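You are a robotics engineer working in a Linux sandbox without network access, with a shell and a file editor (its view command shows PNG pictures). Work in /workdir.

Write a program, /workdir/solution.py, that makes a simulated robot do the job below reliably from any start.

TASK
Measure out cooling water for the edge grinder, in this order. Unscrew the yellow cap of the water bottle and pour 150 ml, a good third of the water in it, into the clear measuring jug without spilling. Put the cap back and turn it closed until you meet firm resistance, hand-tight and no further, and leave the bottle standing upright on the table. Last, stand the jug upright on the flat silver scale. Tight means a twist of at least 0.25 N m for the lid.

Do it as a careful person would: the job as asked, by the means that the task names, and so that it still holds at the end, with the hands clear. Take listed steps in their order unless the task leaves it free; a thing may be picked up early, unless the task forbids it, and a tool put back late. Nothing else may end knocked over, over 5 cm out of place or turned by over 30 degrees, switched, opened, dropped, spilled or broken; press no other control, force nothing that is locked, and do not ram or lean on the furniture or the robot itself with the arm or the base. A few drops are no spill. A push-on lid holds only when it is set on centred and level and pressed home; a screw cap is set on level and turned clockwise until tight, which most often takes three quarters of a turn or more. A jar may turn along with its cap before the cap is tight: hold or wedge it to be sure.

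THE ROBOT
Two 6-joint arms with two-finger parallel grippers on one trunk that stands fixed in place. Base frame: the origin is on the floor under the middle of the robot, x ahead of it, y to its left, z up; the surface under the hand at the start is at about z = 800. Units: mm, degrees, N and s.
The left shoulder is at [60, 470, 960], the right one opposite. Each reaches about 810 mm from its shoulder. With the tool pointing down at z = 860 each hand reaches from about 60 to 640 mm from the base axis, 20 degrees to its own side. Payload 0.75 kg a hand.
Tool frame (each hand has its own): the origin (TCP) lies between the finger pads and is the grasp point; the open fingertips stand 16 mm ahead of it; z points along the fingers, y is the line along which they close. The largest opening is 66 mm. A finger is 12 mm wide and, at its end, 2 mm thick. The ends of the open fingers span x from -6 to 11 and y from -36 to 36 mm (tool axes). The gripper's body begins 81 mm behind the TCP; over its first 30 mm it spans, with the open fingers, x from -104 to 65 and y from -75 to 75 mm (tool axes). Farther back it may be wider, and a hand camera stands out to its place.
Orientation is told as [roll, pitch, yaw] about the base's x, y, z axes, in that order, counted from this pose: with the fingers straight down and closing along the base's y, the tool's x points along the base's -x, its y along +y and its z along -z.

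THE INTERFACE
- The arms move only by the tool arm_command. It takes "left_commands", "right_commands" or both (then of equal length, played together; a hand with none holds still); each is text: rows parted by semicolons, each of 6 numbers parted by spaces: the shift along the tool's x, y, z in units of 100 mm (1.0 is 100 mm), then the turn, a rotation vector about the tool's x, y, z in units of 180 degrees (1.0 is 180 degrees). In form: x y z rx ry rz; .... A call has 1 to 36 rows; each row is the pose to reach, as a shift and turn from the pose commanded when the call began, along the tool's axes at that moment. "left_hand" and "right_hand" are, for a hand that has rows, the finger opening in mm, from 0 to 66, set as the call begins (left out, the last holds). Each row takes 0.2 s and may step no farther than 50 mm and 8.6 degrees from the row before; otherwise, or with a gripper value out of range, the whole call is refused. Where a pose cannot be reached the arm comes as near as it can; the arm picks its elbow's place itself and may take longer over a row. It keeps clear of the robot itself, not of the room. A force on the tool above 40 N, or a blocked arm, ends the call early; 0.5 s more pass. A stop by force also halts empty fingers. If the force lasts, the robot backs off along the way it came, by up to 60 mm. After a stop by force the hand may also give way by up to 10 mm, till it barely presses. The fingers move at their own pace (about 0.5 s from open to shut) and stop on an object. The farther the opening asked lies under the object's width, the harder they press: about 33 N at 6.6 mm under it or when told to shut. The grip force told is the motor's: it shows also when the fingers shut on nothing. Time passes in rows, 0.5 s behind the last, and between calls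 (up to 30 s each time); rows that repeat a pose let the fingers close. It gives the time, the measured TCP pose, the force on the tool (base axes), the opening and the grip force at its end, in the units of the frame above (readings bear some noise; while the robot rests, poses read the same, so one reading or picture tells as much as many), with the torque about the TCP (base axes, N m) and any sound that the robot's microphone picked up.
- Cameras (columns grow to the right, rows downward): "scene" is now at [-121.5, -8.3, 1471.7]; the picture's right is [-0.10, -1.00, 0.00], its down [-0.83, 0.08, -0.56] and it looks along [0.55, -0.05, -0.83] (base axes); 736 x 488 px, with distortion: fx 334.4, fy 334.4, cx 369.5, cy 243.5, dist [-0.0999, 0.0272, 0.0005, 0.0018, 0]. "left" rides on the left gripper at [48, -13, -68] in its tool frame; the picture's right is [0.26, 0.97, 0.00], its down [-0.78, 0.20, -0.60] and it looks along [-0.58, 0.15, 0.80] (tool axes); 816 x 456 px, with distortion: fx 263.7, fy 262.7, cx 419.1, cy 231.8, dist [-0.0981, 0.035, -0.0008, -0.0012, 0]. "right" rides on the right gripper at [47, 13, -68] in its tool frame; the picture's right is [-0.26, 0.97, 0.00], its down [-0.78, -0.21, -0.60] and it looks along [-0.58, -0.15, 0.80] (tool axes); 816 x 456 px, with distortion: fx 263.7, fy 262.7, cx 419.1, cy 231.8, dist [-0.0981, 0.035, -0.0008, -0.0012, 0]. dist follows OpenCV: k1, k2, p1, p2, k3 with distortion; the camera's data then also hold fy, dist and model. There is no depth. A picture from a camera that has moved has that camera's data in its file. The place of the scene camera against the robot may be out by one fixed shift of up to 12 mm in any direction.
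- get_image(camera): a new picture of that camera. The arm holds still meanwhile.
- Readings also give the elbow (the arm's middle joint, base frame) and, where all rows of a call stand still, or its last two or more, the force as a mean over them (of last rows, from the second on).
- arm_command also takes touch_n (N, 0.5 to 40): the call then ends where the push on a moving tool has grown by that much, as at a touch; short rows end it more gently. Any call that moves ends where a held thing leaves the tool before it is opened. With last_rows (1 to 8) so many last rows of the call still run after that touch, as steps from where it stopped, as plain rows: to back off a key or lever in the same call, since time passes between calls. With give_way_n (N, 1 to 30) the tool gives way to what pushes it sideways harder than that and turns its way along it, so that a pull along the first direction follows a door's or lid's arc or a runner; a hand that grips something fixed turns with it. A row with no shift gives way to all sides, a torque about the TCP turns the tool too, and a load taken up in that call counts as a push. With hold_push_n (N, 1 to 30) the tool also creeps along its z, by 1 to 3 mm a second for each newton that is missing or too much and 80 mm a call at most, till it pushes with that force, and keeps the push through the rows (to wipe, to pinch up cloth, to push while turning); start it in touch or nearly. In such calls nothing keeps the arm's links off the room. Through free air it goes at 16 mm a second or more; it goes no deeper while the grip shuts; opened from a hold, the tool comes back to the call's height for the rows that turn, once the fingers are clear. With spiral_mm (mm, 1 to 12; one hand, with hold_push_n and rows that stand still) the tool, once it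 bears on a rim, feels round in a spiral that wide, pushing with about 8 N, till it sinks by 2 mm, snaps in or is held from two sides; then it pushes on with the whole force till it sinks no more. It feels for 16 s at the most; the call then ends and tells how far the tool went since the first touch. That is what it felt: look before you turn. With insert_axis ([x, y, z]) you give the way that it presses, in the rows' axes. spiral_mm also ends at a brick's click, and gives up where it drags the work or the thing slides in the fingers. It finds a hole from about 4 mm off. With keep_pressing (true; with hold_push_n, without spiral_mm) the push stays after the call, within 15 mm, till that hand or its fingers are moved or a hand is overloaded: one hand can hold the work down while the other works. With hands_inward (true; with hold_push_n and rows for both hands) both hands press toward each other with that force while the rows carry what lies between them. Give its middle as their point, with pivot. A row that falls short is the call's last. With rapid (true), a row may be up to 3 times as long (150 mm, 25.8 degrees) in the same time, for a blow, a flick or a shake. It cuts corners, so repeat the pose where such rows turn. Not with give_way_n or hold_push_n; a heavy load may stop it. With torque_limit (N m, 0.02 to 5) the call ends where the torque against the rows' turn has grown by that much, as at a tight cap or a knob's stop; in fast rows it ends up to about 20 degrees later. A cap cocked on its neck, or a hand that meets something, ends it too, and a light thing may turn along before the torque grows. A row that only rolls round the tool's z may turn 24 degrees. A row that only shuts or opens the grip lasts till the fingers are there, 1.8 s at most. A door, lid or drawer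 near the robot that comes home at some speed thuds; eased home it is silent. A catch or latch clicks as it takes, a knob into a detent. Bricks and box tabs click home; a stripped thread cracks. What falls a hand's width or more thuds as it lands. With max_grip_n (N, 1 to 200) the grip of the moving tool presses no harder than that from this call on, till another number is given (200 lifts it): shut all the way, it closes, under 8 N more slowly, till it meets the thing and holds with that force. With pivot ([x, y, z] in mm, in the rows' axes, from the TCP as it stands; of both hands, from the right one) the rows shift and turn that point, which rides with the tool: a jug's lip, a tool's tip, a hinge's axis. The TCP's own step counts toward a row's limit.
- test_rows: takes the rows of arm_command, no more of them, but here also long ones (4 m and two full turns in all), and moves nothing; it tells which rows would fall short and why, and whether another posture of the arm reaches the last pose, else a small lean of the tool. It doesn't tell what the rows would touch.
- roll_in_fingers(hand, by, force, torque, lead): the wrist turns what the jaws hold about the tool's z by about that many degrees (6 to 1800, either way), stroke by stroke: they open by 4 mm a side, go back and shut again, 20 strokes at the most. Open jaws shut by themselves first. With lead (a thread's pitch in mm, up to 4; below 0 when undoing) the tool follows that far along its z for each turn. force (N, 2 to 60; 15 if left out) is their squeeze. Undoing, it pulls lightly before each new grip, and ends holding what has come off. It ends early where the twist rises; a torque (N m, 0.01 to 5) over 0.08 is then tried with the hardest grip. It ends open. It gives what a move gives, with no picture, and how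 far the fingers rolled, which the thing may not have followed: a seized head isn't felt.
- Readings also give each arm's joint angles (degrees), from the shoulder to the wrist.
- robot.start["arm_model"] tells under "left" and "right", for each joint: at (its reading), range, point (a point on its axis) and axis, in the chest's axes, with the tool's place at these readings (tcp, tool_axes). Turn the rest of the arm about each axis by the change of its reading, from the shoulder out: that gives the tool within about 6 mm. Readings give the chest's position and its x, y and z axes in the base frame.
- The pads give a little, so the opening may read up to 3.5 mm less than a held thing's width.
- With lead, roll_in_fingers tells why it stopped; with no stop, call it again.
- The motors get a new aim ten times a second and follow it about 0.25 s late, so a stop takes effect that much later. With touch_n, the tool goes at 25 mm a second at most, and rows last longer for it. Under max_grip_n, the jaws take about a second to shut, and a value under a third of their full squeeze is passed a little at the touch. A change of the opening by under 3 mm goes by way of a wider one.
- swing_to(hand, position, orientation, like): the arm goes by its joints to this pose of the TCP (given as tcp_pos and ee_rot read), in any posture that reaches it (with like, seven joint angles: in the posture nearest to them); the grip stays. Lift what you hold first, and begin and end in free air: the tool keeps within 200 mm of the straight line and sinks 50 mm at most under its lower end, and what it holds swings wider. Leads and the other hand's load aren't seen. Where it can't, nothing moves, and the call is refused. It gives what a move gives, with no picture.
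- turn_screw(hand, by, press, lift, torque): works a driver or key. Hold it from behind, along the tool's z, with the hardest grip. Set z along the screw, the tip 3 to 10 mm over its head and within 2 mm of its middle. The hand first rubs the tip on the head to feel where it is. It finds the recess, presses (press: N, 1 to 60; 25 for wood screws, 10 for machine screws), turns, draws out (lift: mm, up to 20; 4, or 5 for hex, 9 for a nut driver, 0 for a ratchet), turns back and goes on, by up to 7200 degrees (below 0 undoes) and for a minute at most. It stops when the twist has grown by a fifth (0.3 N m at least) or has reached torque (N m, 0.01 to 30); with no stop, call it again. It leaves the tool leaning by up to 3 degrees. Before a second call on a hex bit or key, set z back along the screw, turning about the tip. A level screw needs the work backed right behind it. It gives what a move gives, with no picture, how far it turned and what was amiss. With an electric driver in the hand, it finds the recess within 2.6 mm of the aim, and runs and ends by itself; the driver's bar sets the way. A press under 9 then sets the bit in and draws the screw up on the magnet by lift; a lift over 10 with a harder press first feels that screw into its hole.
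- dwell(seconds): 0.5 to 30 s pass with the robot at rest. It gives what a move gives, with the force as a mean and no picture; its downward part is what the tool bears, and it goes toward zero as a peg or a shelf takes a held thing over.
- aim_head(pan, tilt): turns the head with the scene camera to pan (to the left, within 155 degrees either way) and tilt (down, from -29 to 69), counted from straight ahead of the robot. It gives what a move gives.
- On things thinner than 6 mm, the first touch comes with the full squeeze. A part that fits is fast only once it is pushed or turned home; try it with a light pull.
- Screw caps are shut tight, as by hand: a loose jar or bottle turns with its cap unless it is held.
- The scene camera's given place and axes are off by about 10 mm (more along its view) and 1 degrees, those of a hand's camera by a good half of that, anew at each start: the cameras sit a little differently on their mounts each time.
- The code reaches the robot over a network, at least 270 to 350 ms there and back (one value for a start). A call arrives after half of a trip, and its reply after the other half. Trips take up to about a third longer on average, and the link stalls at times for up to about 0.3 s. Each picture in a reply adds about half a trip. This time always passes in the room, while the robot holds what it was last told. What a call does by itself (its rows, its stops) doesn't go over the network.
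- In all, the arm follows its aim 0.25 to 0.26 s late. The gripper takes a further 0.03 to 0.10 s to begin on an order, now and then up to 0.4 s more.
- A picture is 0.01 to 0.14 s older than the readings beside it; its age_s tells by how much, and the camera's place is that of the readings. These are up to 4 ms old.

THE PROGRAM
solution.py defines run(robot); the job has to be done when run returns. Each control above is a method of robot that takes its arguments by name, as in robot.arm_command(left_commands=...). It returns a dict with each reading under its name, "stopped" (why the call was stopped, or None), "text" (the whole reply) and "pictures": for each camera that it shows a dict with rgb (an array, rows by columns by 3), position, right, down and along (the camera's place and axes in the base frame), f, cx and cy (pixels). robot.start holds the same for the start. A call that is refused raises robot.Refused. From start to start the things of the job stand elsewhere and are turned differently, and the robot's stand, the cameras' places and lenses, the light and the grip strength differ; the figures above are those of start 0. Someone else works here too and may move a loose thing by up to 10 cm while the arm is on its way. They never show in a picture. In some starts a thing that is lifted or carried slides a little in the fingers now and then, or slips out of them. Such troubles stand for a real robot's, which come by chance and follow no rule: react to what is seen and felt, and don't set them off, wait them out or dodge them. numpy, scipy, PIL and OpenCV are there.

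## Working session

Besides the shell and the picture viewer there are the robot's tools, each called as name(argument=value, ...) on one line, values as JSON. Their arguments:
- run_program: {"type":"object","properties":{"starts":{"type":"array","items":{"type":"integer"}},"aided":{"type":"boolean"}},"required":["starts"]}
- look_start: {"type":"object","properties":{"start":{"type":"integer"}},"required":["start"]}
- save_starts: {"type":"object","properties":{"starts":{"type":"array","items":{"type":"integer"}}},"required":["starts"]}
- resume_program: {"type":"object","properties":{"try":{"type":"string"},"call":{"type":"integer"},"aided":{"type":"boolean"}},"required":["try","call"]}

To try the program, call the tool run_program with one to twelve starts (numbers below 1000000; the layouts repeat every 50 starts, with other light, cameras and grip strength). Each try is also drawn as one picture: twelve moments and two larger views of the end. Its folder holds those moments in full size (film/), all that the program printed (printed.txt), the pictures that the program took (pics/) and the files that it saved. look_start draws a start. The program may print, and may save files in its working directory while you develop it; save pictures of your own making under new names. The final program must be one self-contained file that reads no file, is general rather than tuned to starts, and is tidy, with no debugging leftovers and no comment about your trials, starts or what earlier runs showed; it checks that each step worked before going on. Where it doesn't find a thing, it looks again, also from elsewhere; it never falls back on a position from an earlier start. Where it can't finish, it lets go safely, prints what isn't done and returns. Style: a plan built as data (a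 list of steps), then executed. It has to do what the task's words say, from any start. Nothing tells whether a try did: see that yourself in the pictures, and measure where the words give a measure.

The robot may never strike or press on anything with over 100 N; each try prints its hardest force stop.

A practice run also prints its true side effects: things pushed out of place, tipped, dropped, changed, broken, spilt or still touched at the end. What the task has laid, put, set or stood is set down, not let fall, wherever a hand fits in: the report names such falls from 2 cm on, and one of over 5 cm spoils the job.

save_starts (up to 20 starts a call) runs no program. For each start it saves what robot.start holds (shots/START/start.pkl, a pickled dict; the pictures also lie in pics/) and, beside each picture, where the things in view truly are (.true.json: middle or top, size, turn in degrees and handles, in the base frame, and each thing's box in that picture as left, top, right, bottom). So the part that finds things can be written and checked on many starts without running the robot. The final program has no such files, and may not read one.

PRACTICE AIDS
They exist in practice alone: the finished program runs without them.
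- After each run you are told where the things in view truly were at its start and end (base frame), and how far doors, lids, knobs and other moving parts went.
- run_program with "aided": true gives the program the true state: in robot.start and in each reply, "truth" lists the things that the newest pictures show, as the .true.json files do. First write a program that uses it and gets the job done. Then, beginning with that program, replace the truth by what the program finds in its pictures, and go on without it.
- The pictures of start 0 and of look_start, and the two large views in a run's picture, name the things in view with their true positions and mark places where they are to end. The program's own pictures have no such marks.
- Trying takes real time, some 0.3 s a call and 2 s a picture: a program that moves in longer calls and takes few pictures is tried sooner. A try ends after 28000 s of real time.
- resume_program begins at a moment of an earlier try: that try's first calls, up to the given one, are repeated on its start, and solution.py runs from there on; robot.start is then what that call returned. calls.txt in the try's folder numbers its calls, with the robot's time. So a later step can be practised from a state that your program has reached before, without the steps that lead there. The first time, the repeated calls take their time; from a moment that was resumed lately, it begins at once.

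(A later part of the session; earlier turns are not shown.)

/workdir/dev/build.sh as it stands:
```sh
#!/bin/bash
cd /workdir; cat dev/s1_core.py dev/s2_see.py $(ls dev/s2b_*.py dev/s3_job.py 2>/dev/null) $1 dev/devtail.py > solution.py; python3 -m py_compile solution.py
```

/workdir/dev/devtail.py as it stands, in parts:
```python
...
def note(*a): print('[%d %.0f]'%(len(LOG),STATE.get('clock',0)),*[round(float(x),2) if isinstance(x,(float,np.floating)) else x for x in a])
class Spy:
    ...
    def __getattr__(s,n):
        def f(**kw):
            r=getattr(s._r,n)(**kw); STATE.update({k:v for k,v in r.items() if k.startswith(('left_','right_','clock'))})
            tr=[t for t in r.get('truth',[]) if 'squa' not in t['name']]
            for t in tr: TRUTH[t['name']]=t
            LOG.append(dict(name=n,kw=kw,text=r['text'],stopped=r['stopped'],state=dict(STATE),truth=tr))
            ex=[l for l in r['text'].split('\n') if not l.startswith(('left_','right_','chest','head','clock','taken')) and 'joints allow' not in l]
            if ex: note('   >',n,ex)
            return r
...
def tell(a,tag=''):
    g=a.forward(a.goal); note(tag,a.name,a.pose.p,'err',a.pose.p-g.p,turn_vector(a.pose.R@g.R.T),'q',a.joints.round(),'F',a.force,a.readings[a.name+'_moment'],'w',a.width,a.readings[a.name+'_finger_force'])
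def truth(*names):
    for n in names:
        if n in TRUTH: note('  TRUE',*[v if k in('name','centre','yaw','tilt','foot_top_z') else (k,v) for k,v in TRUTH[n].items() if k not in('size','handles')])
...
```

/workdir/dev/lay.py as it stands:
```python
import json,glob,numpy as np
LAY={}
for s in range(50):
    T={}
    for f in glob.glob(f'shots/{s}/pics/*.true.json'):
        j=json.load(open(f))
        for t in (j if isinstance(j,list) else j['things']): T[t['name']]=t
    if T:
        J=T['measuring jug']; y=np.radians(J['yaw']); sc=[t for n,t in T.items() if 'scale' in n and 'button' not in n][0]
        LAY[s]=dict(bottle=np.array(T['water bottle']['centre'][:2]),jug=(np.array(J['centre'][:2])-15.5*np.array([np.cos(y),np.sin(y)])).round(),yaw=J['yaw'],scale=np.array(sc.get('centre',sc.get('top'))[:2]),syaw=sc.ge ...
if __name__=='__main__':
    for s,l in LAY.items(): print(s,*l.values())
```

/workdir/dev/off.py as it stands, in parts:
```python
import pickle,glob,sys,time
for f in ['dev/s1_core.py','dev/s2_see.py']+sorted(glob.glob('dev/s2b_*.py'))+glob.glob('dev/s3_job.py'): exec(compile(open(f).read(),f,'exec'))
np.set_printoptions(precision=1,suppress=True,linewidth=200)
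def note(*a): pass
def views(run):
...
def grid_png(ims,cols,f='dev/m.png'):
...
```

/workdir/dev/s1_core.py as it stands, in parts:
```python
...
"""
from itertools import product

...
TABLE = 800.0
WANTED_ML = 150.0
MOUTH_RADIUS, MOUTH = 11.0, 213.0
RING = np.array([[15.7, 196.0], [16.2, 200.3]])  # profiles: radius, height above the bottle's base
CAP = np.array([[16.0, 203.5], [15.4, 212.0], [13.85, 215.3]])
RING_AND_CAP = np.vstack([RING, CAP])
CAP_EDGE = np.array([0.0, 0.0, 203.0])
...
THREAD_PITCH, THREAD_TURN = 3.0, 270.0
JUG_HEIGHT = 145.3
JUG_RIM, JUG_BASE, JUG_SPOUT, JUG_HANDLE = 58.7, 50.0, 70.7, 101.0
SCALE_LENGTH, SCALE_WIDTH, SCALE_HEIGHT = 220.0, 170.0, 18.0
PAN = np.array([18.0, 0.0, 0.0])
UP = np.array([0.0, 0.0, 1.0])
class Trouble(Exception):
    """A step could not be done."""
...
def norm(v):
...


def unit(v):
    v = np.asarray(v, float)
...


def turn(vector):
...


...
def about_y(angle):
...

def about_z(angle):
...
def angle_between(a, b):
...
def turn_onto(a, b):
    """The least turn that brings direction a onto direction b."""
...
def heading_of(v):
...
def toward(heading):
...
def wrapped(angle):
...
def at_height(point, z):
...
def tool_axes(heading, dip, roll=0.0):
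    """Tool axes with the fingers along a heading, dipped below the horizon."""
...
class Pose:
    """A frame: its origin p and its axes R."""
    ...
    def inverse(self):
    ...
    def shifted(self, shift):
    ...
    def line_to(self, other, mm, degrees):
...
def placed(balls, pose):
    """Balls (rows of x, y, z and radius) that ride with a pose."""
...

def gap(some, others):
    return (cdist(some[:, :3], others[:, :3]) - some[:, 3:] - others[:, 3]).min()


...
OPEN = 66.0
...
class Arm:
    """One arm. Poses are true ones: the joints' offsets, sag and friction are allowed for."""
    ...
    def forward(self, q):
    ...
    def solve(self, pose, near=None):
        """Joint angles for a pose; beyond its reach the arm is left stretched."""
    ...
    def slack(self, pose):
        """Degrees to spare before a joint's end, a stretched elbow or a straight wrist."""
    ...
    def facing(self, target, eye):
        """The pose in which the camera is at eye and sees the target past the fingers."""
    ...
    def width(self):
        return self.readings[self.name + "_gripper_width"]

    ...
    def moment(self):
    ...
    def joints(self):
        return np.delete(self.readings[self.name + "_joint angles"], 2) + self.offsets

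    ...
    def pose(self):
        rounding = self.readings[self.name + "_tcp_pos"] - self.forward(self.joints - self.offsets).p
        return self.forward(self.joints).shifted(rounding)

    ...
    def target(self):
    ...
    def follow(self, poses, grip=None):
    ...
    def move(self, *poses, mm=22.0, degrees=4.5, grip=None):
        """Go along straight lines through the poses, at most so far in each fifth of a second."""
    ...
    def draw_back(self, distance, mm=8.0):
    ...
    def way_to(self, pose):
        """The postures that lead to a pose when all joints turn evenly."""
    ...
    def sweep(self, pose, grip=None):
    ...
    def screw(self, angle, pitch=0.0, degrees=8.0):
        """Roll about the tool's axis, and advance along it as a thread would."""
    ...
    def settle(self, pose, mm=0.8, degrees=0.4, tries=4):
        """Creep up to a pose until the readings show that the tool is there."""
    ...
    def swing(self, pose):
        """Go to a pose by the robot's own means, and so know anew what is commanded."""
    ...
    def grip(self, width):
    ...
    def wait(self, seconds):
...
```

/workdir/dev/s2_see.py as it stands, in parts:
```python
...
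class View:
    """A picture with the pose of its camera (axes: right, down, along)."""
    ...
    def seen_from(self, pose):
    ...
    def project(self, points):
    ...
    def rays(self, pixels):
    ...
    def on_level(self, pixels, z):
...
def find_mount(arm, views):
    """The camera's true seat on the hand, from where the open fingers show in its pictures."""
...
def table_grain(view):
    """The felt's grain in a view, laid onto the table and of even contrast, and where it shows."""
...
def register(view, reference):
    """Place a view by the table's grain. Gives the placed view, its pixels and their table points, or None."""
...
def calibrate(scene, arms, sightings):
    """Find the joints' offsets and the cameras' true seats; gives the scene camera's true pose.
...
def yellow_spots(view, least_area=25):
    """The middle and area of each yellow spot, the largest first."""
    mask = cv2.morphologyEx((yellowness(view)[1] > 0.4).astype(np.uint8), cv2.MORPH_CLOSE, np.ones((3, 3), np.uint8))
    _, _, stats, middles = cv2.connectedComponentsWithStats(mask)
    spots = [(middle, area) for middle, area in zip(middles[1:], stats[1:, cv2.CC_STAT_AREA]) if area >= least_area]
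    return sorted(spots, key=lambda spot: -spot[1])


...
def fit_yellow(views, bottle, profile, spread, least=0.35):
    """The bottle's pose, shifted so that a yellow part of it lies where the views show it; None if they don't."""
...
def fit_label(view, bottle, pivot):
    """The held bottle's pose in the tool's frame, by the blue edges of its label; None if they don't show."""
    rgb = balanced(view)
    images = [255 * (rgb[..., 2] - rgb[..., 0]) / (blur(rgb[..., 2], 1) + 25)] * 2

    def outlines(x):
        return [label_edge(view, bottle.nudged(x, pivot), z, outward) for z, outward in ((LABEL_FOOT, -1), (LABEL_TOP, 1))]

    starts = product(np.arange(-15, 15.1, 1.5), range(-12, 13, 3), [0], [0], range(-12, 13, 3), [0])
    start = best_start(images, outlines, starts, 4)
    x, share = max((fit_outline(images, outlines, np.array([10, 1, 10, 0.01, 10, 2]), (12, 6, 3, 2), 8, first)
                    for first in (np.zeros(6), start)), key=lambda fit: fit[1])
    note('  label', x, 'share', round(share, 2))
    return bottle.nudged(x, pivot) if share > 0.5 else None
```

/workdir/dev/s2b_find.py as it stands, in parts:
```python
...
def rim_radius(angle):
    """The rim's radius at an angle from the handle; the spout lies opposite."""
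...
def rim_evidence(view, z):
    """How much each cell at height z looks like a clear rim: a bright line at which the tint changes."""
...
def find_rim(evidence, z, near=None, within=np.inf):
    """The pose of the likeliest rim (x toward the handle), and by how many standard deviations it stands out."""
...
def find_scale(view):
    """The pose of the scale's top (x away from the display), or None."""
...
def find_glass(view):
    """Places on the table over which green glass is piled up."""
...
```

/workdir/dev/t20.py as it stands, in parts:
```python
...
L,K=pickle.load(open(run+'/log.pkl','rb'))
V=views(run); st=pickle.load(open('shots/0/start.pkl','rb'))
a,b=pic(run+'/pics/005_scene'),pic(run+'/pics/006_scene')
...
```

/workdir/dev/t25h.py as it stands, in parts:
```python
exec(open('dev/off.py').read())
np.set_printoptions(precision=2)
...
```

View /workdir/dev/m.png

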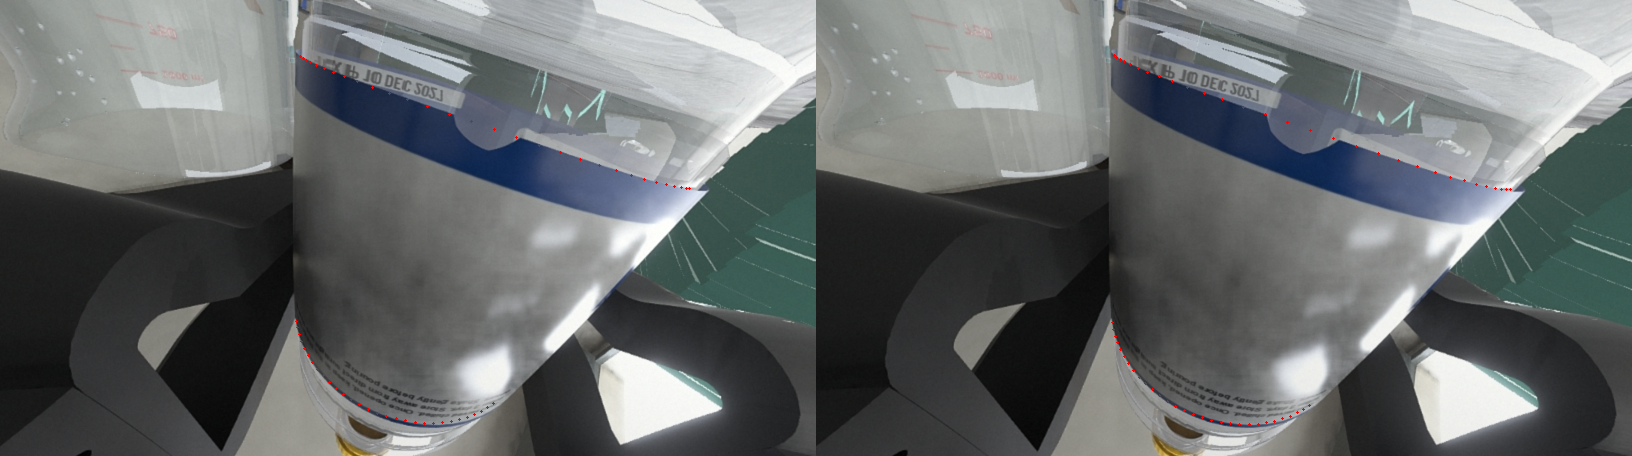

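```bash
cd /workdir; sed -i 's/return bottle.nudged(x, pivot) if share > 0.5 else None/return bottle.nudged(x, pivot) if share > 0.35 else None/' dev/s2_see.py; cat > dev/s3_job.py <<'E'
# ---------------------------------------------------------------- what is known of the room

BOTTLE_BALLS = np.array([[0.0, 0, z, 33] for z in range(20, 141, 15)] + [[0, 0, 160, 27], [0, 0, 180, 18], [0, 0, 202, 16]])
HANDLE_BALLS = np.array([[x, 0, z, 12] for x in (70, JUG_HANDLE - 12) for z in range(42, 119, 19)])
JUG_BALLS = np.array([[*(toward(a) * np.interp(z, [0, 125, 145], [JUG_BASE, JUG_RIM - 1, rim_radius(a)]) + z * UP), 2]
                      for z in (25, 55, 85, 115, 130, 145) for a in range(0, 360, 10)] + list(HANDLE_BALLS))
NO_BALLS = np.zeros((0, 4))
RESTS = {"left": Pose([280, 400, 1180], tool_axes(-18, 65)), "right": Pose([280, -400, 1180], tool_axes(18, 65))}


class Job:
    """The robot, and where the things are. The bottle's and the jug's poses are those of their bases."""

    def __init__(self, robot):
        self.robot = robot
        readings = dict(robot.start)
        self.left, self.right = self.arms = [Arm(robot, readings, name) for name in ("left", "right")]
        self.eye = self.scale = self.jug = self.stand = self.felt = None
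        self.glass = NO_BALLS
        self.bottle_hold = self.cap_hold = self.jug_hold = None  # poses in the holding hand's frame
        self.neck_shift = np.zeros(3)  # from where the left arm puts the neck to where the right camera sees it
        self.tilt_reached = 0.0

    @property
    def bottle(self):
        return self.left.pose @ self.bottle_hold if self.bottle_hold else self.stand

    @property
    def neck(self):
        return self.bottle.shifted(self.neck_shift)

    def holding(self, bottle):
        """The left hand's pose that gives the bottle this pose."""
        return bottle @ self.bottle_hold.inverse()

    def look(self, pictures=1):
        taken = [self.robot.get_image(camera="scene")["pictures"]["scene"] for _ in range(pictures)]
        return View(dict(taken[0], rgb=np.mean([picture["rgb"] for picture in taken], 0)), self.eye)

    def obstacles(self, arm, **instead):
        """What an arm has to keep clear of. The bottle and the jug may be given other poses, or None."""
        other = self.left if arm is self.right else self.right
        poses = {"bottle": self.bottle, "jug": self.jug, "other": other.pose, **instead}
        things = [placed(balls, poses[name]) for name, balls in (("bottle", BOTTLE_BALLS), ("jug", JUG_BALLS)) if poses[name]]
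        return np.vstack([self.glass, other.balls(other.solve(poses["other"] or RESTS[other.name])), *things])

    def free_places(self, radius, near):
        """Places where the bare table was seen all round, the nearest first."""
        beside = abs(self.scale.inverse() @ self.felt)[:, :2] - [SCALE_LENGTH / 2, SCALE_WIDTH / 2]
        around = self.felt[:, None] + radius * toward(np.arange(0.0, 360, 45))
        seen = (cdist(around.reshape(-1, 3), self.felt).min(1).reshape(-1, 8) < 35).all(1)
        return sorted(self.felt[seen & (norm(beside.clip(0)) > radius + 15)], key=lambda place: norm(place - near))

    def rest(self, arm):
        if norm(arm.target.p - RESTS[arm.name].p) > 20:
            arm.sweep(RESTS[arm.name])


def room(arm, poses, obstacles, width=OPEN, load=NO_BALLS):
    """The least gap that an arm and its load leave in these poses; far below zero where it cannot reach them."""
    for pose in poses:
        if arm.slack(pose) < 0:
            return arm.slack(pose) - 1000
    return gap(np.vstack([balls for pose in poses for balls in (arm.balls(arm.solve(pose), width), placed(load, pose))]), obstacles)


# ---------------------------------------------------------------- finding the things

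SURVEY = [(25, 380, 1170, -20, 70, -25), (45, 435, 1130, 15, 82, 40), (62, 420, 1130, 20, 55, -10), (45, 330, 1120, 0, 100, 0)]
JUG_VIEWS = [(25, 35), (0, 45), (45, 25), (20, 55), (-25, 30), (-20, 50), (0, 25), (12, 30), (-12, 38)]


def survey_with(arm):
    """Pictures of the table from four postures, each with its joint readings."""
    taken = []
    for heading, reach, z, lean, dip, roll in SURVEY:
        axes = about_z(heading * arm.side) @ turn([-lean * arm.side, 0, 0]) @ tool_axes(0, dip, roll * arm.side)
        arm.sweep(Pose(at_height(arm.shoulder + toward(heading * arm.side) * reach, z), axes), grip=OPEN)
        arm.wait(0.5)
        taken.append((arm.look(), arm.solve(arm.pose, arm.joints)))
    arm.mount = find_mount(arm, [view for view, _ in taken])
    return taken


def find_bottle(job, views):
    """The pose of the bottle, standing closed on the table, or None."""
    for view in views:
        for middle in yellow_spots(view):
            guess = Pose(at_height(view.on_level(middle, TABLE + RING_AND_CAP[:, 1].mean()), TABLE))
            if norm(guess.p - job.left.shoulder) < 780:
                found = fit_yellow([view], guess, RING_AND_CAP, [3, 3, 0.01], least=0.5)
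                if found:
                    return found
    return None


def look_for_jug(job, arm, expected, views=(), within=125.0):
    """The jug's pose, from these views and then from more and more of the arm's, until its rim stands out clearly."""
    rim = expected + JUG_HEIGHT * UP
    evidence = [rim_evidence(view, rim[2]) for view in views]
    for bearing, rise in JUG_VIEWS:
        direction = about_z(heading_of(arm.shoulder - rim) + arm.side * bearing) @ about_y(-rise)[:, 0]
        poses = [arm.facing(rim, rim + distance * direction) for distance in range(260, 600, 40)]
        around = job.obstacles(arm)
        pose = next((pose for pose in poses if arm.slack(pose) > 0 and pose.p[2] > 1070
                     and gap(np.vstack([arm.balls(q) for q in arm.way_to(pose)]), around) > 30), None)
        if not pose:
            continue
        arm.sweep(pose)
        evidence.append(rim_evidence(arm.look(), rim[2]))
        found, score = find_rim(evidence, rim[2], rim, within)
        note('  jug', (bearing, rise), found.p, heading_of(found.R[:, 0]), 'score', score)
        if score > 7 and norm(found.p - rim) < 8 or score > 9 and len(evidence) >= 3:
            return found.shifted(-JUG_HEIGHT * UP)
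    raise Trouble("the jug is not to be seen standing upright")


def jug_is_at(jug, views):
    """The jug's pose as the views show it, if that is next to the given one; else None."""
    rim = jug.p + JUG_HEIGHT * UP
    found, score = find_rim([rim_evidence(view, rim[2]) for view in views], rim[2], rim, 110)
    note('  jug at', found.p - rim, heading_of(found.R[:, 0]), 'score', score)
    return jug.shifted(found.p - rim) if score > 5.5 and norm(found.p - rim) < 8 else None


def find_things(job):
    for arm in job.arms:
        arm.swing(Pose([300, -480 * arm.side, 1160], tool_axes(0, 90)))
    job.robot.aim_head(pan=-8 if job.eye else 3, tilt=47)
    job.eye = None
    scene = job.look(pictures=2)
    job.eye, grain = scene.pose, table_grain(scene)
    taken, sightings, felt = [], [], []
    for arm in job.arms:
        for view, joints in survey_with(arm):
            taken.append((arm, view, joints - arm.offsets))
            placing = register(view.seen_from(arm.forward(joints) @ arm.mount), grain)
            if placing:
                view, pixels, points = placing
                some = np.linspace(0, len(pixels) - 1, 40).astype(int)
                sightings.append((arm, joints, view.rays(pixels[some]) @ view.pose.R, scene.project(points[some])))
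                felt.append(scene.project(points))
        job.rest(arm)
        if sum(sighting[0] is arm for sighting in sightings) < 3:
            raise Trouble(f"the {arm.name} camera does not recognise the table")
    job.eye = calibrate(scene, job.arms, sightings)
    views = [scene.seen_from(job.eye)] + [view.seen_from(arm.forward(q + arm.offsets) @ arm.mount) for arm, view, q in taken]
    job.felt = thinned(views[0].on_level(np.vstack(felt), TABLE), 25)
    job.glass = np.array([[x, y, TABLE + z, 16] for x, y, _ in find_glass(views[0]) for z in (60, 115, 165)]).reshape(-1, 4)
    job.scale = next(filter(None, map(find_scale, views)), None)
    job.stand = find_bottle(job, [job.look()] + views)
    if not job.scale or not job.stand:
        raise Trouble(f"the {'bottle' if job.scale else 'scale'} is not to be seen")
    rim, score = find_rim([rim_evidence(view, TABLE + JUG_HEIGHT) for view in views], TABLE + JUG_HEIGHT)
    job.jug = rim.shifted(-JUG_HEIGHT * UP)
    if score < 11:
        job.jug = look_for_jug(job, job.right, job.jug.p, [job.look(2)], within=400)
        job.rest(job.right)
    note('found', job.stand.p, job.jug.p, heading_of(job.jug.R[:, 0]), score, job.scale.p, len(job.felt))


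def check_jug(job):
    """Make sure that the jug still stands where it is thought to, or find it anew. Gives whether it did."""
    scene, before = job.look(2), job.jug
    if not jug_is_at(before, [scene]):
        found = look_for_jug(job, job.right, before.p, [scene])
        job.rest(job.right)
        if norm(found.p - before.p) > 8:
            job.jug = found
    return job.jug is before


# ---------------------------------------------------------------- the bottle

BOTTLE_GRIP = np.array([0.0, 0.0, 100.0])
BOTTLE_GRASP = Pose(BOTTLE_GRIP + [11, 0, 0], tool_axes(0, 0))
FULL_WEIGHT, NEWTON_PER_ML = 4.3, 0.00981


def best_side(job, place):
    """An upright bottle's pose at a place, turned to where the left hand best gets at it, and the room there."""
    options, around = [], job.obstacles(job.left, bottle=None, other=None)
    for veer in sorted(range(-90, 91, 10), key=abs):
        bottle = Pose(place, about_z(heading_of(place - job.left.shoulder) + veer))
        spare = room(job.left, [bottle.shifted(z * UP) @ BOTTLE_GRASP for z in (0, 60, 120, 185)], around)
        options.append((min(spare, 20) - 0.1 * abs(veer), bottle, spare))
        if spare > 20:
            break
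    return max(options, key=lambda option: option[0])[1:]


def close_in_on_bottle(job):
    """Bring the open left fingers round the cap; False if the bottle or the jug is no longer where it was."""
    arm = job.left
    job.stand, spare = best_side(job, job.stand.p)
    note('side', heading_of(job.stand.R[:, 0]) - heading_of(job.stand.p - arm.shoulder), spare)
    if spare < 0:
        raise Trouble("there is no room to take the bottle")
    axes = job.stand.R @ tool_axes(0, 50)
    arm.sweep(Pose(job.stand @ [0, 0, MOUTH] - 75 * axes[:, 2], axes), grip=OPEN)
    views = [arm.look()]
    seen = fit_yellow(views, job.stand, RING_AND_CAP, [5, 5, 0.5], least=0.5)
    if not seen:
        return False
    arm.sweep(seen.shifted(185 * UP) @ BOTTLE_GRASP)
    arm.move(seen.shifted(135 * UP) @ BOTTLE_GRASP, mm=10)
    seen = check_jug(job) and fit_yellow([arm.look()], seen, RING_AND_CAP, [3, 3, 1], least=0.4)
    if not seen:
        arm.move(arm.target.shifted(60 * UP))
        return False
    job.stand = Pose(at_height(seen.p, TABLE), seen.R)
    return True


def note_hold(job):
    """See how the bottle sits in the left fingers now. Gives how far its mouth has shifted in them."""
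    arm, before = job.left, job.bottle_hold
    if arm.width < 45:
        raise Trouble("the bottle slipped out of the fingers")
    job.bottle_hold = fit_label(arm.look().seen_from(arm.mount), BOTTLE_GRASP.inverse(), BOTTLE_GRASP.inverse() @ BOTTLE_GRIP) or before
    return norm(job.bottle_hold @ CAP_EDGE - before @ CAP_EDGE)


def take_bottle(job):
    arm = job.left
    for _ in range(4):
        if job.bottle_hold:
            return
        job.rest(arm)
        job.stand = find_bottle(job, (look() for look in (job.look, arm.look, job.right.look)))
        if not job.stand:
            raise Trouble("the bottle is not to be seen standing closed on the table")
        if close_in_on_bottle(job):
            grasp = job.stand @ BOTTLE_GRASP
            arm.move(grasp.shifted(85 * UP), mm=8)
            arm.settle(arm.target, mm=1.5, tries=2)
            arm.move(grasp, mm=7)
            arm.grip(0)
            tell(arm, 'grip')
            if not 48 < arm.width < 62:
                raise Trouble("the fingers missed the bottle")
            job.bottle_hold = arm.pose.inverse() @ job.stand
            note_hold(job); truth('water bottle')
            arm.load = FULL_WEIGHT - NEWTON_PER_ML * WANTED_ML * (job.tilt_reached > 0)
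            arm.move(grasp.shifted(15 * UP), mm=3)
    raise Trouble("the bottle could not be taken")


def carry_bottle(job, bottle):
    """Carry the upright bottle to a pose, no higher than what is in the way asks for."""
    arm = job.left
    here, there = arm.target, job.holding(bottle)
    load, around = placed(BOTTLE_BALLS, job.bottle_hold), job.obstacles(arm, bottle=None)
    options = []
    for z in np.arange(max(here.p[2], there.p[2]), 1140, 15):
        lifted = [Pose(at_height(pose.p, z), pose.R) for pose in (here, there)]
        options.append((room(arm, lifted[0].line_to(lifted[1], 25, 10), around, arm.width, load), lifted))
        if options[-1][0] > 25:
            break
    spare, lifted = max(options, key=lambda option: option[0])
    note('carry', lifted[0].p[2], spare)
    arm.move(*lifted, there, mm=14)
    if note_hold(job) > 2.5:
        arm.move(job.holding(bottle), mm=4, degrees=1.5)


def present_bottle(job):
    """Hold the bottle upright where the right hand can work on it from above."""
    take_bottle(job)
    places = [np.array([x, y, z]) for z in (900.0, 925.0) for y in (-140, -110, -170) for x in (270, 240, 210, 310)]
    poses = [Pose(place, about_z(heading_of(place - job.left.shoulder))) for place in places]
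    load, around = placed(BOTTLE_BALLS, job.bottle_hold), job.obstacles(job.left, bottle=None, other=None)
    carry_bottle(job, max(poses, key=lambda pose: min(35, room(job.left, [job.holding(pose)], around, load=load))))
    tell(job.left, 'station'); truth('water bottle')


def let_bottle_go(job):
    arm = job.left
    job.bottle_hold, arm.load = None, 0.0
    arm.grip(OPEN)
    arm.move(Pose(at_height(arm.target.p, TABLE + 300), arm.target.R), mm=9)
    job.rest(arm)


def place_for_bottle(job):
    """Where to stand the bottle: near where it stood, with room for the hand, and out of the jug's way."""
    options, start, end = [], job.jug.p, at_height(job.scale @ PAN, TABLE)
    legs = plan_legs(job, bottle=None)
    way = np.vstack([[*start, JUG_HANDLE], [*end, JUG_HANDLE]] + [leg.balls() for leg in legs])
    for place in [job.stand.p] + job.free_places(40, job.stand.p)[:70]:
        clear = min(gap(placed(BOTTLE_BALLS, Pose(place)), balls) for balls in (way, job.obstacles(job.left, bottle=None, other=None)))
        if clear > 15 or not options:
            bottle, spare = best_side(job, place)
            options.append((min(clear, 35) + 2 * min(spare, 20) - 0.03 * norm(place - job.stand.p), bottle))
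            if clear > 35 and spare > 20:
                break
    return max(options, key=lambda option: option[0])[1]


def set_bottle_down(job, place):
    arm = job.left
    carry_bottle(job, place.shifted(25 * UP))
    arm.move(job.holding(place.shifted(6 * UP)), mm=3)
    note_hold(job)
    arm.settle(job.holding(place.shifted(5 * UP)), mm=2.5, degrees=0.7, tries=2)
    arm.move(job.holding(place.shifted(-1 * UP)), mm=1.5)
    tell(arm, 'down')
    arm.load = 0.0
    arm.move(job.holding(place.shifted(-1.5 * UP)), mm=0.2)
    note_hold(job); tell(arm, 'down2'); truth('water bottle')
    if job.bottle.p[2] > TABLE + 8:
        raise Trouble("the bottle does not come down onto the table")
    job.stand = place
    let_bottle_go(job)


def stand_bottle(job):
    if job.bottle_hold:
        check_jug(job)
        set_bottle_down(job, place_for_bottle(job))
    seen = find_bottle(job, (look() for look in (job.look, job.left.look, job.right.look))); truth('water bottle', 'lid')
    if not seen:
        raise Trouble("the bottle is not to be seen standing closed on the table")
    job.stand = seen


# ---------------------------------------------------------------- the cap

CAP_GRASP, CAP_OPENING = 213.0, 52.0
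CAP_IN_HAND = Pose([0, 0.4, CAP_GRASP], np.diag([1.0, -1.0, -1.0]))
SEATED = THREAD_PITCH * THREAD_TURN / 360
STROKE = 160.0
FIRM_TWIST, LEAST_TWIST = 0.38, 0.29  # N m


def over_bottle(job, height, roll):
    """The right hand's pose on the bottle's axis, pointing down at it."""
    place = job.neck @ [0, 0, height]
    axes = tool_axes(heading_of(place - job.right.shoulder), 90, roll + job.right.offsets[5])
    return Pose(place, turn_onto(UP, job.neck.R[:, 2]) @ axes)


def holds_cap(arm):
    return 25 < arm.width < 36


def sight_neck(job, profile, stops, grip=None):
    """Look down at the neck from these heights and rolls, and note where it is. Gives the last view."""
    taken = []
    for height, roll in stops:
        job.right.sweep(over_bottle(job, MOUTH + height, roll), grip)
        view = job.right.look()
        taken.append((view, job.left.pose.inverse() @ view.pose))
        seen = fit_yellow([view.seen_from(job.left.pose @ pose) for view, pose in taken], job.neck, profile, [5, 5, 2])
        if not seen:
            raise Trouble("the bottle's neck is not to be seen")
        job.neck_shift = seen.p - job.bottle.p
    note('neck shift', job.neck_shift, 'axis', job.neck.R[:, 2] * 57.3)
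    return view


def grip_cap(job, roll):
    arm = job.right
    arm.sweep(over_bottle(job, MOUTH + 60, 0), CAP_OPENING)
    sight_neck(job, RING_AND_CAP, [(40, 0), (26, roll)])
    arm.move(over_bottle(job, CAP_GRASP, roll), mm=4)
    arm.settle(over_bottle(job, CAP_GRASP, roll))
    arm.grip(0)
    tell(arm, 'cap')
    if not holds_cap(arm):
        raise Trouble("the fingers missed the cap")


def regrip_cap(job, roll):
    arm = job.right
    arm.grip(46)
    arm.screw(roll - arm.roll)
    seen = fit_yellow([arm.look()], job.neck, RING_AND_CAP, [3, 3, 0.5])
    if not seen:
        raise Trouble("the cap is not to be seen on the bottle")
    job.neck_shift = at_height(seen.p - job.bottle.p, job.neck_shift[2])
    arm.settle(over_bottle(job, CAP_GRASP, roll))
    arm.grip(0)
    if not holds_cap(arm):
        raise Trouble("the fingers missed the cap")


def unscrew_cap(job):
    arm = job.right
    if job.cap_hold:
        return
    present_bottle(job)
    grip_cap(job, STROKE)
    for _ in range(4):
        arm.screw(-20, THREAD_PITCH, degrees=3)
        arm.screw(20 - 2 * STROKE, THREAD_PITCH)
        seat, before = arm.target, job.bottle.inverse() @ arm.pose.p
        tell(arm, 'unscrewed'); note('seat', job.neck.inverse() @ arm.pose.p)
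        arm.draw_back(15, mm=2)
        if holds_cap(arm) and (job.bottle.inverse() @ arm.pose.p)[2] > before[2] + 8:
            job.cap_hold = CAP_IN_HAND
            arm.draw_back(35)
            note_cap(job, arm.look()); truth('lid')
            job.rest(arm)
            return
        arm.grip(46)
        arm.move(seat, mm=3)
        regrip_cap(job, STROKE)
    raise Trouble("the cap does not come off")


def note_cap(job, view):
    """See how the cap sits in the right fingers now."""
    seen = holds_cap(job.right) and fit_yellow([view.seen_from(job.right.mount)], job.cap_hold, CAP, [4, 0.5, 4])
    if not seen:
        raise Trouble("the cap is not to be seen in the fingers")
    job.cap_hold = seen


def cap_on_neck(job):
    """Where the held cap's edge is, counted from its place on the closed bottle."""
    return job.right.pose @ job.cap_hold @ CAP_EDGE - job.neck @ CAP_EDGE


def set_cap_on(job):
    """Line the held cap up with the ring on the bottle's neck, and lower it until it sits on the thread."""
    arm = job.right

    def cap_at(height, aside):
        pose = over_bottle(job, CAP_GRASP, -STROKE)
        return pose.shifted(job.neck @ (CAP_EDGE + height * UP) + aside - pose @ job.cap_hold @ CAP_EDGE)

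    arm.sweep(over_bottle(job, MOUTH + 60, 0))
    note_cap(job, sight_neck(job, RING, [(45, 0), (40, -STROKE)]))
    drift = np.zeros(3)
    for aside in [np.zeros(3)] * 2 + list(1.5 * toward(np.arange(0.0, 360, 60))):
        arm.move(cap_at(17, aside), mm=4)
        note_cap(job, arm.look())
        arm.settle(cap_at(14, aside - drift), mm=0.6)
        above = cap_on_neck(job)
        note('above', above); arm.look(); truth('water bottle', 'lid')
        arm.move(arm.target @ Pose([0, 0, 14 - SEATED + 3]), mm=1.5)
        note('on', cap_on_neck(job)); tell(arm); tell(job.left); arm.look(); truth('water bottle', 'lid')
        if cap_on_neck(job)[2] < SEATED + 3.5:
            job.cap_hold = None
            return
        drift = at_height(cap_on_neck(job) - above, 0)
    raise Trouble("the cap does not go onto the neck")


def twist(job):
    """The torque between cap and bottle, as both wrists feel it."""
    return (job.right.moment[2] - job.left.moment[2]) / 2


def tighten_cap(job):
    """Turn the cap on in small steps, until it resists firmly or the fingers slip on it."""
    arm, twists = job.right, []
    while len(twists) < 110:
        if arm.roll > STROKE:
            regrip_cap(job, -60)
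        arm.screw(4 if twists and twists[-1] > 0.15 else 8, THREAD_PITCH, degrees=4)
        twists.append(twist(job))
        note('twist', arm.roll, arm.joints[5] - arm.goal[5], arm.moment[2], job.left.moment[2], (job.neck.inverse() @ arm.pose.p))
        if len(twists) >= 4 and min(twists[-4:]) > LEAST_TWIST or min(twists[-2:]) > LEAST_TWIST and twists[-1] > FIRM_TWIST:
            return
    raise Trouble("the cap does not get tight")


def close_bottle(job):
    arm = job.right
    present_bottle(job)
    if job.cap_hold:
        set_cap_on(job)
        arm.screw(0.75 * THREAD_TURN, THREAD_PITCH)
    else:
        grip_cap(job, -STROKE)
    tighten_cap(job)
    arm.grip(CAP_OPENING)
    arm.draw_back(50)
    seen = fit_yellow([arm.look()], job.neck, RING_AND_CAP, [4, 4, 2], least=0.5); truth('water bottle', 'lid')
    job.rest(arm)
    if not seen:
        raise Trouble("the cap is not to be seen sitting level on the bottle")


# ---------------------------------------------------------------- pouring

WAITING_TILT, BRIM_TILT, POURING_TILT = 64.0, 75.0, 84.5


def pouring_way(job):
    """The bottle's pose over the jug as a function of its tilt, from the side that leaves the most room."""
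    def way(heading, side, height):
        def bottle_at(tilt):
            axes = about_z(heading) @ turn([-side * tilt, 0, 0])
            back = np.interp(tilt, [0, 45, 60], [130, 45, 22])
            above = np.interp(tilt, [0, 45, 60, 68, 85], [245, 130, 62, 42, 28])
            lip = rim + (height + above) * UP - back * toward(heading + 90 * side)
            return Pose(lip - axes @ [0, side * MOUTH_RADIUS, MOUTH], axes)
        return bottle_at

    options, rim = [], job.jug.p + JUG_HEIGHT * UP
    to_jug = (rim - job.left.shoulder)[:2]
    load, around = placed(BOTTLE_BALLS, job.bottle_hold), job.obstacles(job.left, bottle=None, other=None)
    for side, veer, height in product((1, -1), (0, 15, -15, 30, -30), (0, 12, 25)):
        bottle_at = way(heading_of(to_jug) - side * np.degrees(np.arcsin(135 / norm(to_jug))) + veer, side, height)
        poses = [job.holding(bottle_at(tilt)) for tilt in (0, 15, 30, 45, 55, 62, 68, 76, 88)]
        spare = room(job.left, poses, around, job.left.width, load)
        options.append((min(spare, 14) - 0.1 * abs(veer) - 0.15 * height + 2 * side, spare, bottle_at))
        options[-1][2].dbg = side, veer, height
    _, spare, bottle_at = max(options, key=lambda option: option[0])
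    note('pour way', bottle_at.dbg, spare)
    if spare < 3:
        raise Trouble("there is no room to pour")
    return bottle_at


def tilt_bottle(job, bottle_at, start, end, degrees):
    tilts = np.linspace(start, end, int(abs(end - start) / degrees) + 2)[1:]
    job.left.follow([job.holding(bottle_at(tilt)) for tilt in tilts])


def bottle_tilt(job):
    return angle_between(UP, job.bottle.R[:, 2])


def bring_mouth_over_jug(job):
    """Tilt the bottle over the jug, short of pouring, and make sure that the jug is under its mouth."""
    check_jug(job)
    for _ in range(3):
        bottle_at = pouring_way(job)
        carry_bottle(job, bottle_at(0))
        tilt_bottle(job, bottle_at, 0, 45, 2.5)
        note_hold(job)
        tilt = 45
        if check_jug(job):
            tilt_bottle(job, bottle_at, 45, WAITING_TILT, 1.5)
            note_hold(job)
            tilt = WAITING_TILT
            if check_jug(job):
                return bottle_at
        tilt_bottle(job, bottle_at, tilt, 0, 2.5)
    raise Trouble("the jug does not stay in one place")


def pour_water(job):
    """Tilt the bottle as far as leaves the rest of its water standing level with the lip."""
    arm = job.left
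    if job.tilt_reached > POURING_TILT - 0.3:
        return
    bottle_at = bring_mouth_over_jug(job)
    tilt_bottle(job, bottle_at, WAITING_TILT, BRIM_TILT, 1)
    tilt = POURING_TILT - 1.5
    tilt_bottle(job, bottle_at, BRIM_TILT, tilt, 0.3)
    arm.load = FULL_WEIGHT - NEWTON_PER_ML * WANTED_ML
    for _ in range(4):
        missing = POURING_TILT - bottle_tilt(job)
        if missing > 0.15:
            tilt_bottle(job, bottle_at, tilt, tilt + 0.85 * missing, 0.3)
            tilt += 0.85 * missing
        else:
            arm.wait(2)
        note('tilt', tilt, bottle_tilt(job), angle_between(UP, -arm.pose.R[:, 0]))
    job.tilt_reached = bottle_tilt(job)
    note_hold(job); note('TILT', job.tilt_reached, bottle_tilt(job), angle_between(UP, -arm.pose.R[:, 0])); truth('water bottle')
    tilt_bottle(job, bottle_at, tilt, WAITING_TILT, 2)
    tilt_bottle(job, bottle_at, WAITING_TILT, 0, 2.5)
    if job.tilt_reached < POURING_TILT - 0.3:
        raise Trouble("the bottle was not tilted far enough")


# ---------------------------------------------------------------- the jug

RIM_OPENING, JUG_LIFT, JUG_WEIGHT = 40.0, 28.0, 3.1


class Leg:
    """One carry of the jug, pinched by its wall: the hand's poses from coming in to having left."""

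    def __init__(self, arm, jug, place, dip, side, veer, end_veer):
        def pinch(base, veer):
            heading = about_z(heading_of(base - arm.shoulder) + 5 * side + veer)
            return Pose(base + heading @ [np.interp(dip, [40, 90], [19, 0]), 53 * side, JUG_HEIGHT - 20],
                        heading @ turn([-4 * side, 0, 0]) @ tool_axes(0, dip))

        self.arm, self.take, self.put = arm, pinch(jug.p, veer), pinch(place, end_veer)
        self.hold = self.take.inverse() @ jug
        self.from_handle = abs(heading_of(jug.inverse() @ self.take.p))
        top = max(jug.p[2], place[2]) + JUG_LIFT
        self.lifted, self.over = self.take.shifted((top - jug.p[2]) * UP), self.put.shifted((top - place[2]) * UP)
        self.before, self.after = self.take.shifted(60 * UP), self.put.shifted(60 * UP)
        self.merit = 0.5 * dip - 0.1 * (abs(veer) + abs(end_veer))
        self.dbg = arm.name, dip, side, veer, end_veer, place

    def balls(self):
        """The room that the arm and the jug take up on their way."""
        carried = [self.take, self.lifted, *self.lifted.line_to(self.over, 35, 20), self.put]
        return np.vstack([self.arm.balls(self.arm.solve(pose), RIM_OPENING) for pose in [self.before, *carried, self.after]]
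                         + [placed(JUG_BALLS[::3], pose @ self.hold) for pose in carried])


def aloof(pose):
    """A pose of the hand well clear of the jug, from which it can come straight to the given one."""
    return Pose(pose.p + 60 * UP - 60 * toward(heading_of(-np.cross(pose.R[:, 1], -UP))), pose.R)


def possible_legs(job, arm, jug, place, end_veers, **instead):
    """The ways in which an arm can carry the jug to a place, the best first."""
    legs = [Leg(arm, jug, place, *choice) for choice in product((75, 60, 50, 42), (1, -1), range(-60, 61, 12), end_veers)]
    around = job.obstacles(arm, jug=None, other=None, **instead)
    for leg in sorted(legs, key=lambda leg: -leg.merit):
        poses = [leg.before, leg.after, aloof(leg.before), aloof(leg.after), leg.take, leg.put]
        if (45 < leg.from_handle < 130 and all(arm.slack(pose) > 0 for pose in poses)
                and gap(arm.balls(arm.solve(leg.take), RIM_OPENING), placed(HANDLE_BALLS, jug)) > 8
                and gap(leg.balls(), around) > 10):
            yield leg


def plan_legs(job, **instead):
    """The carries that bring the jug onto the scale: one if a hand reaches that far, else two by way of the table."""
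    pan = job.scale @ PAN

    def onto_pan(jug, arms):
        legs = (next(possible_legs(job, arm, jug, pan + short * unit(at_height(arm.shoulder - pan, 0)), (0, 25, -25), **instead), None)
                for short in (0, 20) for arm in arms)
        return max(filter(None, legs), key=lambda leg: leg.merit - 0.4 * norm((leg.put @ leg.hold).p - pan), default=None)

    direct = onto_pan(job.jug, job.arms)
    if direct:
        return [direct]
    for place in job.free_places(JUG_BASE, at_height(pan, TABLE) + [-40, 170, 0])[:8]:
        for arm in job.arms:
            for first in islice(possible_legs(job, arm, job.jug, place, (0, 30, -30), **instead), 6):
                second = onto_pan(first.put @ first.hold, [job.right])
                if second:
                    return [first, second]
    return []


def let_jug_go(job, arm):
    job.jug_hold, arm.load = None, 0.0
    arm.grip(RIM_OPENING)
    above = arm.target.shifted(60 * UP)
    arm.move(above, aloof(above), mm=8)
    job.rest(arm)


def set_jug_down(job, arm, put):
    arm.move(put, mm=2.5)
    tell(arm, 'put'); arm.look(); truth('measuring jug')
    arm.load = 0.0
    arm.move(put.shifted(-4 * UP), mm=1)
    tell(arm, 'put2'); arm.look(); truth('measuring jug')
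    job.jug = put @ job.jug_hold
    let_jug_go(job, arm)


def carry_jug(job, leg):
    """Carry the jug one leg, unless it is no longer where the leg begins."""
    arm = leg.arm
    note('leg', leg.dbg)
    arm.sweep(aloof(leg.before), RIM_OPENING)
    arm.move(leg.before, mm=10)
    if not jug_is_at(job.jug, [job.look(2), arm.look()]):
        arm.move(aloof(leg.before))
        job.rest(arm)
        return
    arm.move(leg.take, mm=6)
    arm.grip(0)
    tell(arm, 'pinch'); arm.look(); truth('measuring jug')
    if not 0.8 < arm.width < 14:
        raise Trouble("the fingers missed the jug's wall")
    job.jug_hold, arm.load = leg.hold, JUG_WEIGHT
    arm.move(leg.lifted, mm=4)
    tell(arm, 'lifted'); arm.look(); truth('measuring jug')
    arm.move(leg.over, mm=10, degrees=3)
    tell(arm, 'over'); arm.look(); truth('measuring jug')
    set_jug_down(job, arm, leg.put)


def stand_jug(job):
    check_jug(job)
    for _ in range(5):
        if job.jug.p[2] < TABLE + 5:
            job.scale = find_scale(job.look()) or job.scale
        elif norm(job.jug.p - job.scale @ PAN) < 35:
            return
        legs = plan_legs(job)
        if not legs:
            raise Trouble("no hand can bring the jug to the scale")
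        carry_jug(job, legs[0])
        job.jug = look_for_jug(job, job.right, job.jug.p, [job.look(2)]); truth('measuring jug')
        job.rest(job.right)
    raise Trouble("the jug did not get onto the scale")


# ---------------------------------------------------------------- the plan

def recover(job):
    """After trouble: find out what is still held, and bring free hands out of the way."""
    for arm in job.arms:
        arm.swing(arm.pose)
    if job.cap_hold and not holds_cap(job.right):
        job.cap_hold = None
    if job.bottle_hold and job.left.width < 45:
        job.bottle_hold = None
    for arm in (job.right, job.left):
        if job.jug_hold and arm.load:
            raise Trouble("jug held")
        if arm is job.left and job.bottle_hold:
            continue
        if arm is job.left or not job.cap_hold:
            arm.load = 0.0
            arm.grip(OPEN if abs(arm.pose.R[2, 2]) < 0.3 else 46)
        if arm.target.p[2] < 1150:
            arm.move(arm.target.shifted(max(45, 1085 - arm.target.p[2]) * UP), mm=8)
        job.rest(arm)


PLAN = [
    ("find the things", find_things),
    ("take the bottle", take_bottle),
    ("unscrew the cap", unscrew_cap),
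    ("pour 150 ml into the jug", pour_water),
    ("screw the cap back on", close_bottle),
    ("stand the bottle on the table", stand_bottle),
    ("stand the jug on the scale", stand_jug),
]


def run(robot):
    job = Job(robot)
    for number, (name, step) in enumerate(PLAN):
        try:
            step(job)
        except (Trouble, robot.Refused) as trouble:
            print(f"Stopped: {trouble}. Not done: " + "; ".join(name for name, _ in PLAN[number:]) + ".")
            job.look(); job.left.look(); job.right.look(); truth('water bottle', 'lid', 'measuring jug')
            return
E
python3 - <<'E'
s=open('dev/s1_core.py').read()
s=s.replace("from itertools import product","from itertools import islice, product")
s=s.replace('''def gap(some, others):''','''def thinned(points, spacing):
    kept = [points[0]]
    for point in points:
        if norm(kept - point).min() > spacing:
            kept.append(point)
    return np.array(kept)


def gap(some, others):''')
open('dev/s1_core.py','w').write(s)
s=open('dev/s2_see.py').read()
s=s.replace('''    """The middle and area of each yellow spot, the largest first."""''','''    """The middle of each yellow spot, the largest first."""''').replace('''    spots = [(middle, area) for middle, area in zip(middles[1:], stats[1:, cv2.CC_STAT_AREA]) if area >= least_area]
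    return sorted(spots, key=lambda spot: -spot[1])
''','''    areas = stats[1:, cv2.CC_STAT_AREA]
    return [middles[1 + k] for k in np.argsort(-areas) if areas[k] >= least_area]
''')
open('dev/s2_see.py','w').write(s)
s=open('dev/devtail.py').read()
s=s.replace("'clock','taken')","'clock','taken','stops so far')")
open('dev/devtail.py','w').write(s)
E
cat > dev/t29.py <<'E'
exec(open('dev/off.py').read()); exec(open('dev/lay.py').read().split('if __name__')[0])
from multiprocessing import Pool
st=pickle.load(open('shots/0/start.pkl','rb'))
class R: start=st
def put(arm,pose,w):
    q=arm.solve(pose); arm.goal=q; arm.readings.update({arm.name+'_joint angles':np.insert(q,2,0),arm.name+'_tcp_pos':pose.p,arm.name+'_gripper_width':w})
def test(a):
    s,seed=a; l=dict(LAY[s]); rg=np.random.default_rng(seed*100+s); sc=l['scale']-[18,0]
    gl=np.array([[sc[0]+235+x,sc[1]+506+y,TABLE+z,16] for x in range(-45,46,15) for y in range(-45,46,15) for z in(60,115,165)],float)
    while seed:
        m=dict(l); k='jug' if seed%2 else 'bottle'; m[k]=l[k]+toward(rg.uniform(0,360))[:2]*rg.uniform(40,100); m['yaw']=l['yaw'] if seed<3 else rg.uniform(-180,180)
        J=placed(JUG_BALLS,Pose([*m['jug'],800],about_z(m['yaw']))); B=placed(BOTTLE_BALLS,Pose([*m['bottle'],800]))
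        if gap(J,B)>25 and gap(J,gl)>20 and gap(B,gl)>20 and norm((abs(m['jug']-sc)-[110,85]).clip(0))>65 and norm((abs(m['bottle']-sc)-[110,85]).clip(0))>45 and m[k][0]>sc[0]-130: l=m; break
    job=Job(R); job.scale=Pose([*sc,818]); job.jug=Pose([*l['jug'],800],about_z(l['yaw'])); job.stand=Pose([*l['bottle'],800]); job.glass=gl
    F=np.array([[x,y,800.] for x in np.arange(sc[0]-160,800,36) for y in np.arange(-400,sc[1]+570,36)]); job.felt=F[(cdist(F[:,:2],gl[:,:2]).min(1)>50)&(norm(F-job.stand.p)>60)]
    for a in job.arms: put(a,RESTS[a.name],55)
    t=time.time(); b,sp=best_side(job,job.stand.p); o=[s,seed,'side %.0f/%.0f'%(wrapped(heading_of(b.R[:,0])-heading_of(b.p-job.left.shoulder)),sp)]
    job.bottle_hold=BOTTLE_GRASP.inverse(); N=[]
    globals()['note']=lambda *a: N.append(a); globals()['tell']=globals()['truth']=lambda *a:0; globals()['note_hold']=lambda j:0
    def fj(ps,grip=None): put(job.left,job.left.forward(ps[-1]),55)
    job.left.follow_joints=fj; put(job.left,b.shifted(15*UP)@BOTTLE_GRASP,55)
    try:
        present_bottle(job); o.append(job.bottle.p.round()); w=pouring_way(job); o.append(N[-1][1:2]+(round(N[-1][2]),)); carry_bottle(job,w(0)); present_bottle(job)
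        p=place_for_bottle(job); carry_bottle(job,p.shifted(25*UP)); o.append('moved %.0f/%.0f'%(norm(p.p-job.stand.p),best_side(job,p.p)[1])); job.stand=p
    except Trouble as e: o.append(str(e))
    o.append('carry '+' '.join('%.0f/%.0f'%n[1:] for n in N if n[0]=='carry'))
    job.bottle_hold=None; o+=[l.dbg[:5]+(int(norm(l.dbg[5]-job.scale@PAN)),) for l in plan_legs(job)] or ['NOLEG']
    return ' '.join(map(str,o))+' %.0fs'%(time.time()-t)
if __name__=='__main__':
    for r in Pool(2).imap(test,[(s,int(k)) for k in sys.argv[1:] for s in LAY]): print(r)
E
OMP_NUM_THREADS=1 python3 dev/t29.py 0
```

```text
0 0 side 0/82 [ 270. -140.  900.] ((1, 0, 12), 15) moved 0/82 carry 1075/32 1089/67 1089/83 1075/32 ('right', 75, -1, -12, 0, 0) 1s
1 0 side 0/171 [ 270. -140.  900.] ((1, 0, 12), 16) moved 0/171 carry 1000/157 1089/69 1089/88 1000/157 ('left', 42, 1, 0, 0, 0) 1s
2 0 side 0/85 [ 270. -140.  900.] ((1, 0, 12), 16) moved 93/153 carry 1000/111 1089/69 1089/88 1000/169 ('left', 50, 1, 0, 0, 0) 1s
3 0 side 0/63 [ 270. -140.  900.] ((1, 0, 12), 16) moved 96/125 carry 1000/74 1089/70 1089/87 1000/99 ('left', 75, 1, 12, 0, 189) ('right', 75, 1, 0, 0, 0) 1s
4 0 side 0/36 [ 270. -140.  900.] ((1, 0, 12), 16) moved 130/119 carry 1000/77 1089/69 1089/89 1000/132 ('left', 42, -1, -36, 0, 20) 1s
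5 0 side 0/87 [ 270. -140.  900.] ((1, 0, 12), 16) moved 0/87 carry 1000/63 1089/69 1089/86 1000/63 ('right', 60, 1, 0, 0, 0) 1s
6 0 side 0/101 [ 270. -140.  900.] ((1, 0, 12), 16) moved 0/101 carry 1000/67 1089/69 1089/84 1000/67 ('right', 75, -1, -12, 0, 0) 0s
7 0 side 0/42 [ 270. -140.  900.] ((1, 30, 12), 16) moved 90/88 carry 1090/31 1089/70 1089/86 1090/30 ('right', 60, -1, -24, 0, 0) 1s
8 0 side 0/92 [ 270. -140.  900.] ((1, 0, 12), 16) moved 0/92 carry 1000/78 1089/69 1089/89 1000/78 ('left', 42, 1, 0, 0, 20) 1s
9 0 side 0/60 [ 270. -140.  900.] ((1, 0, 12), 15) moved 0/60 carry 1090/30 1089/68 1089/86 1090/30 ('right', 60, -1, -24, 0, 0) 1s
10 0 side 0/135 [ 270. -140.  900.] ((1, 0, 12), 16) moved 0/135 carry 1000/143 1089/69 1089/88 1000/143 ('left', 50, 1, 0, 0, 0) 1s
11 0 side 0/109 [ 270. -140.  900.] ((1, 0, 12), 16) moved 0/109 carry 1000/130 1089/70 1089/88 1000/123 ('right', 42, -1, -36, 25, 0) 1s
12 0 side 0/54 [ 270. -140.  900.] ((1, 30, 12), 17) moved 91/82 carry 1075/25 1089/70 1089/87 1090/34 ('left', 50, 1, 12, 0, 0) 1s
13 0 side 0/92 [ 270. -140.  900.] ((1, 15, 12), 14) moved 0/92 carry 1000/64 1089/69 1089/84 1000/64 ('left', 50, -1, -12, 0, 176) ('right', 75, -1, -48, 0, 0) 1s
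14 0 side 0/67 [ 270. -140.  900.] ((1, 0, 12), 15) moved 0/67 carry 1090/31 1089/68 1089/86 1090/31 ('right', 60, -1, -24, 0, 0) 1s
15 0 side 0/54 [ 270. -140.  900.] ((1, 0, 25), 20) moved 0/54 carry 1000/41 1102/69 1102/86 1000/41 ('left', 50, 1, 48, 0, 0) 1s
16 0 side 0/21 [ 270. -140.  900.] ((1, 0, 12), 14) moved 92/84 carry 1090/30 1089/65 1089/82 1075/27 ('right', 60, -1, -12, 0, 0) 1s
17 0 side 0/46 [ 270. -140.  900.] ((1, 0, 12), 16) moved 87/126 carry 1000/66 1089/69 1089/87 1000/120 ('right', 42, -1, -24, 25, 0) 1s
18 0 side 0/33 [ 270. -140.  900.] ((1, -30, 12), 16) the left arm cannot reach that far carry 1090/30 1089/56 1089/56 1105/-1001 ('right', 60, -1, -24, 0, 0) 1s
19 0 side 0/84 [ 270. -140.  900.] ((1, 0, 12), 16) moved 0/84 carry 1000/65 1089/69 1089/88 1000/65 ('left', 50, 1, -12, 0, 0) 1s
```

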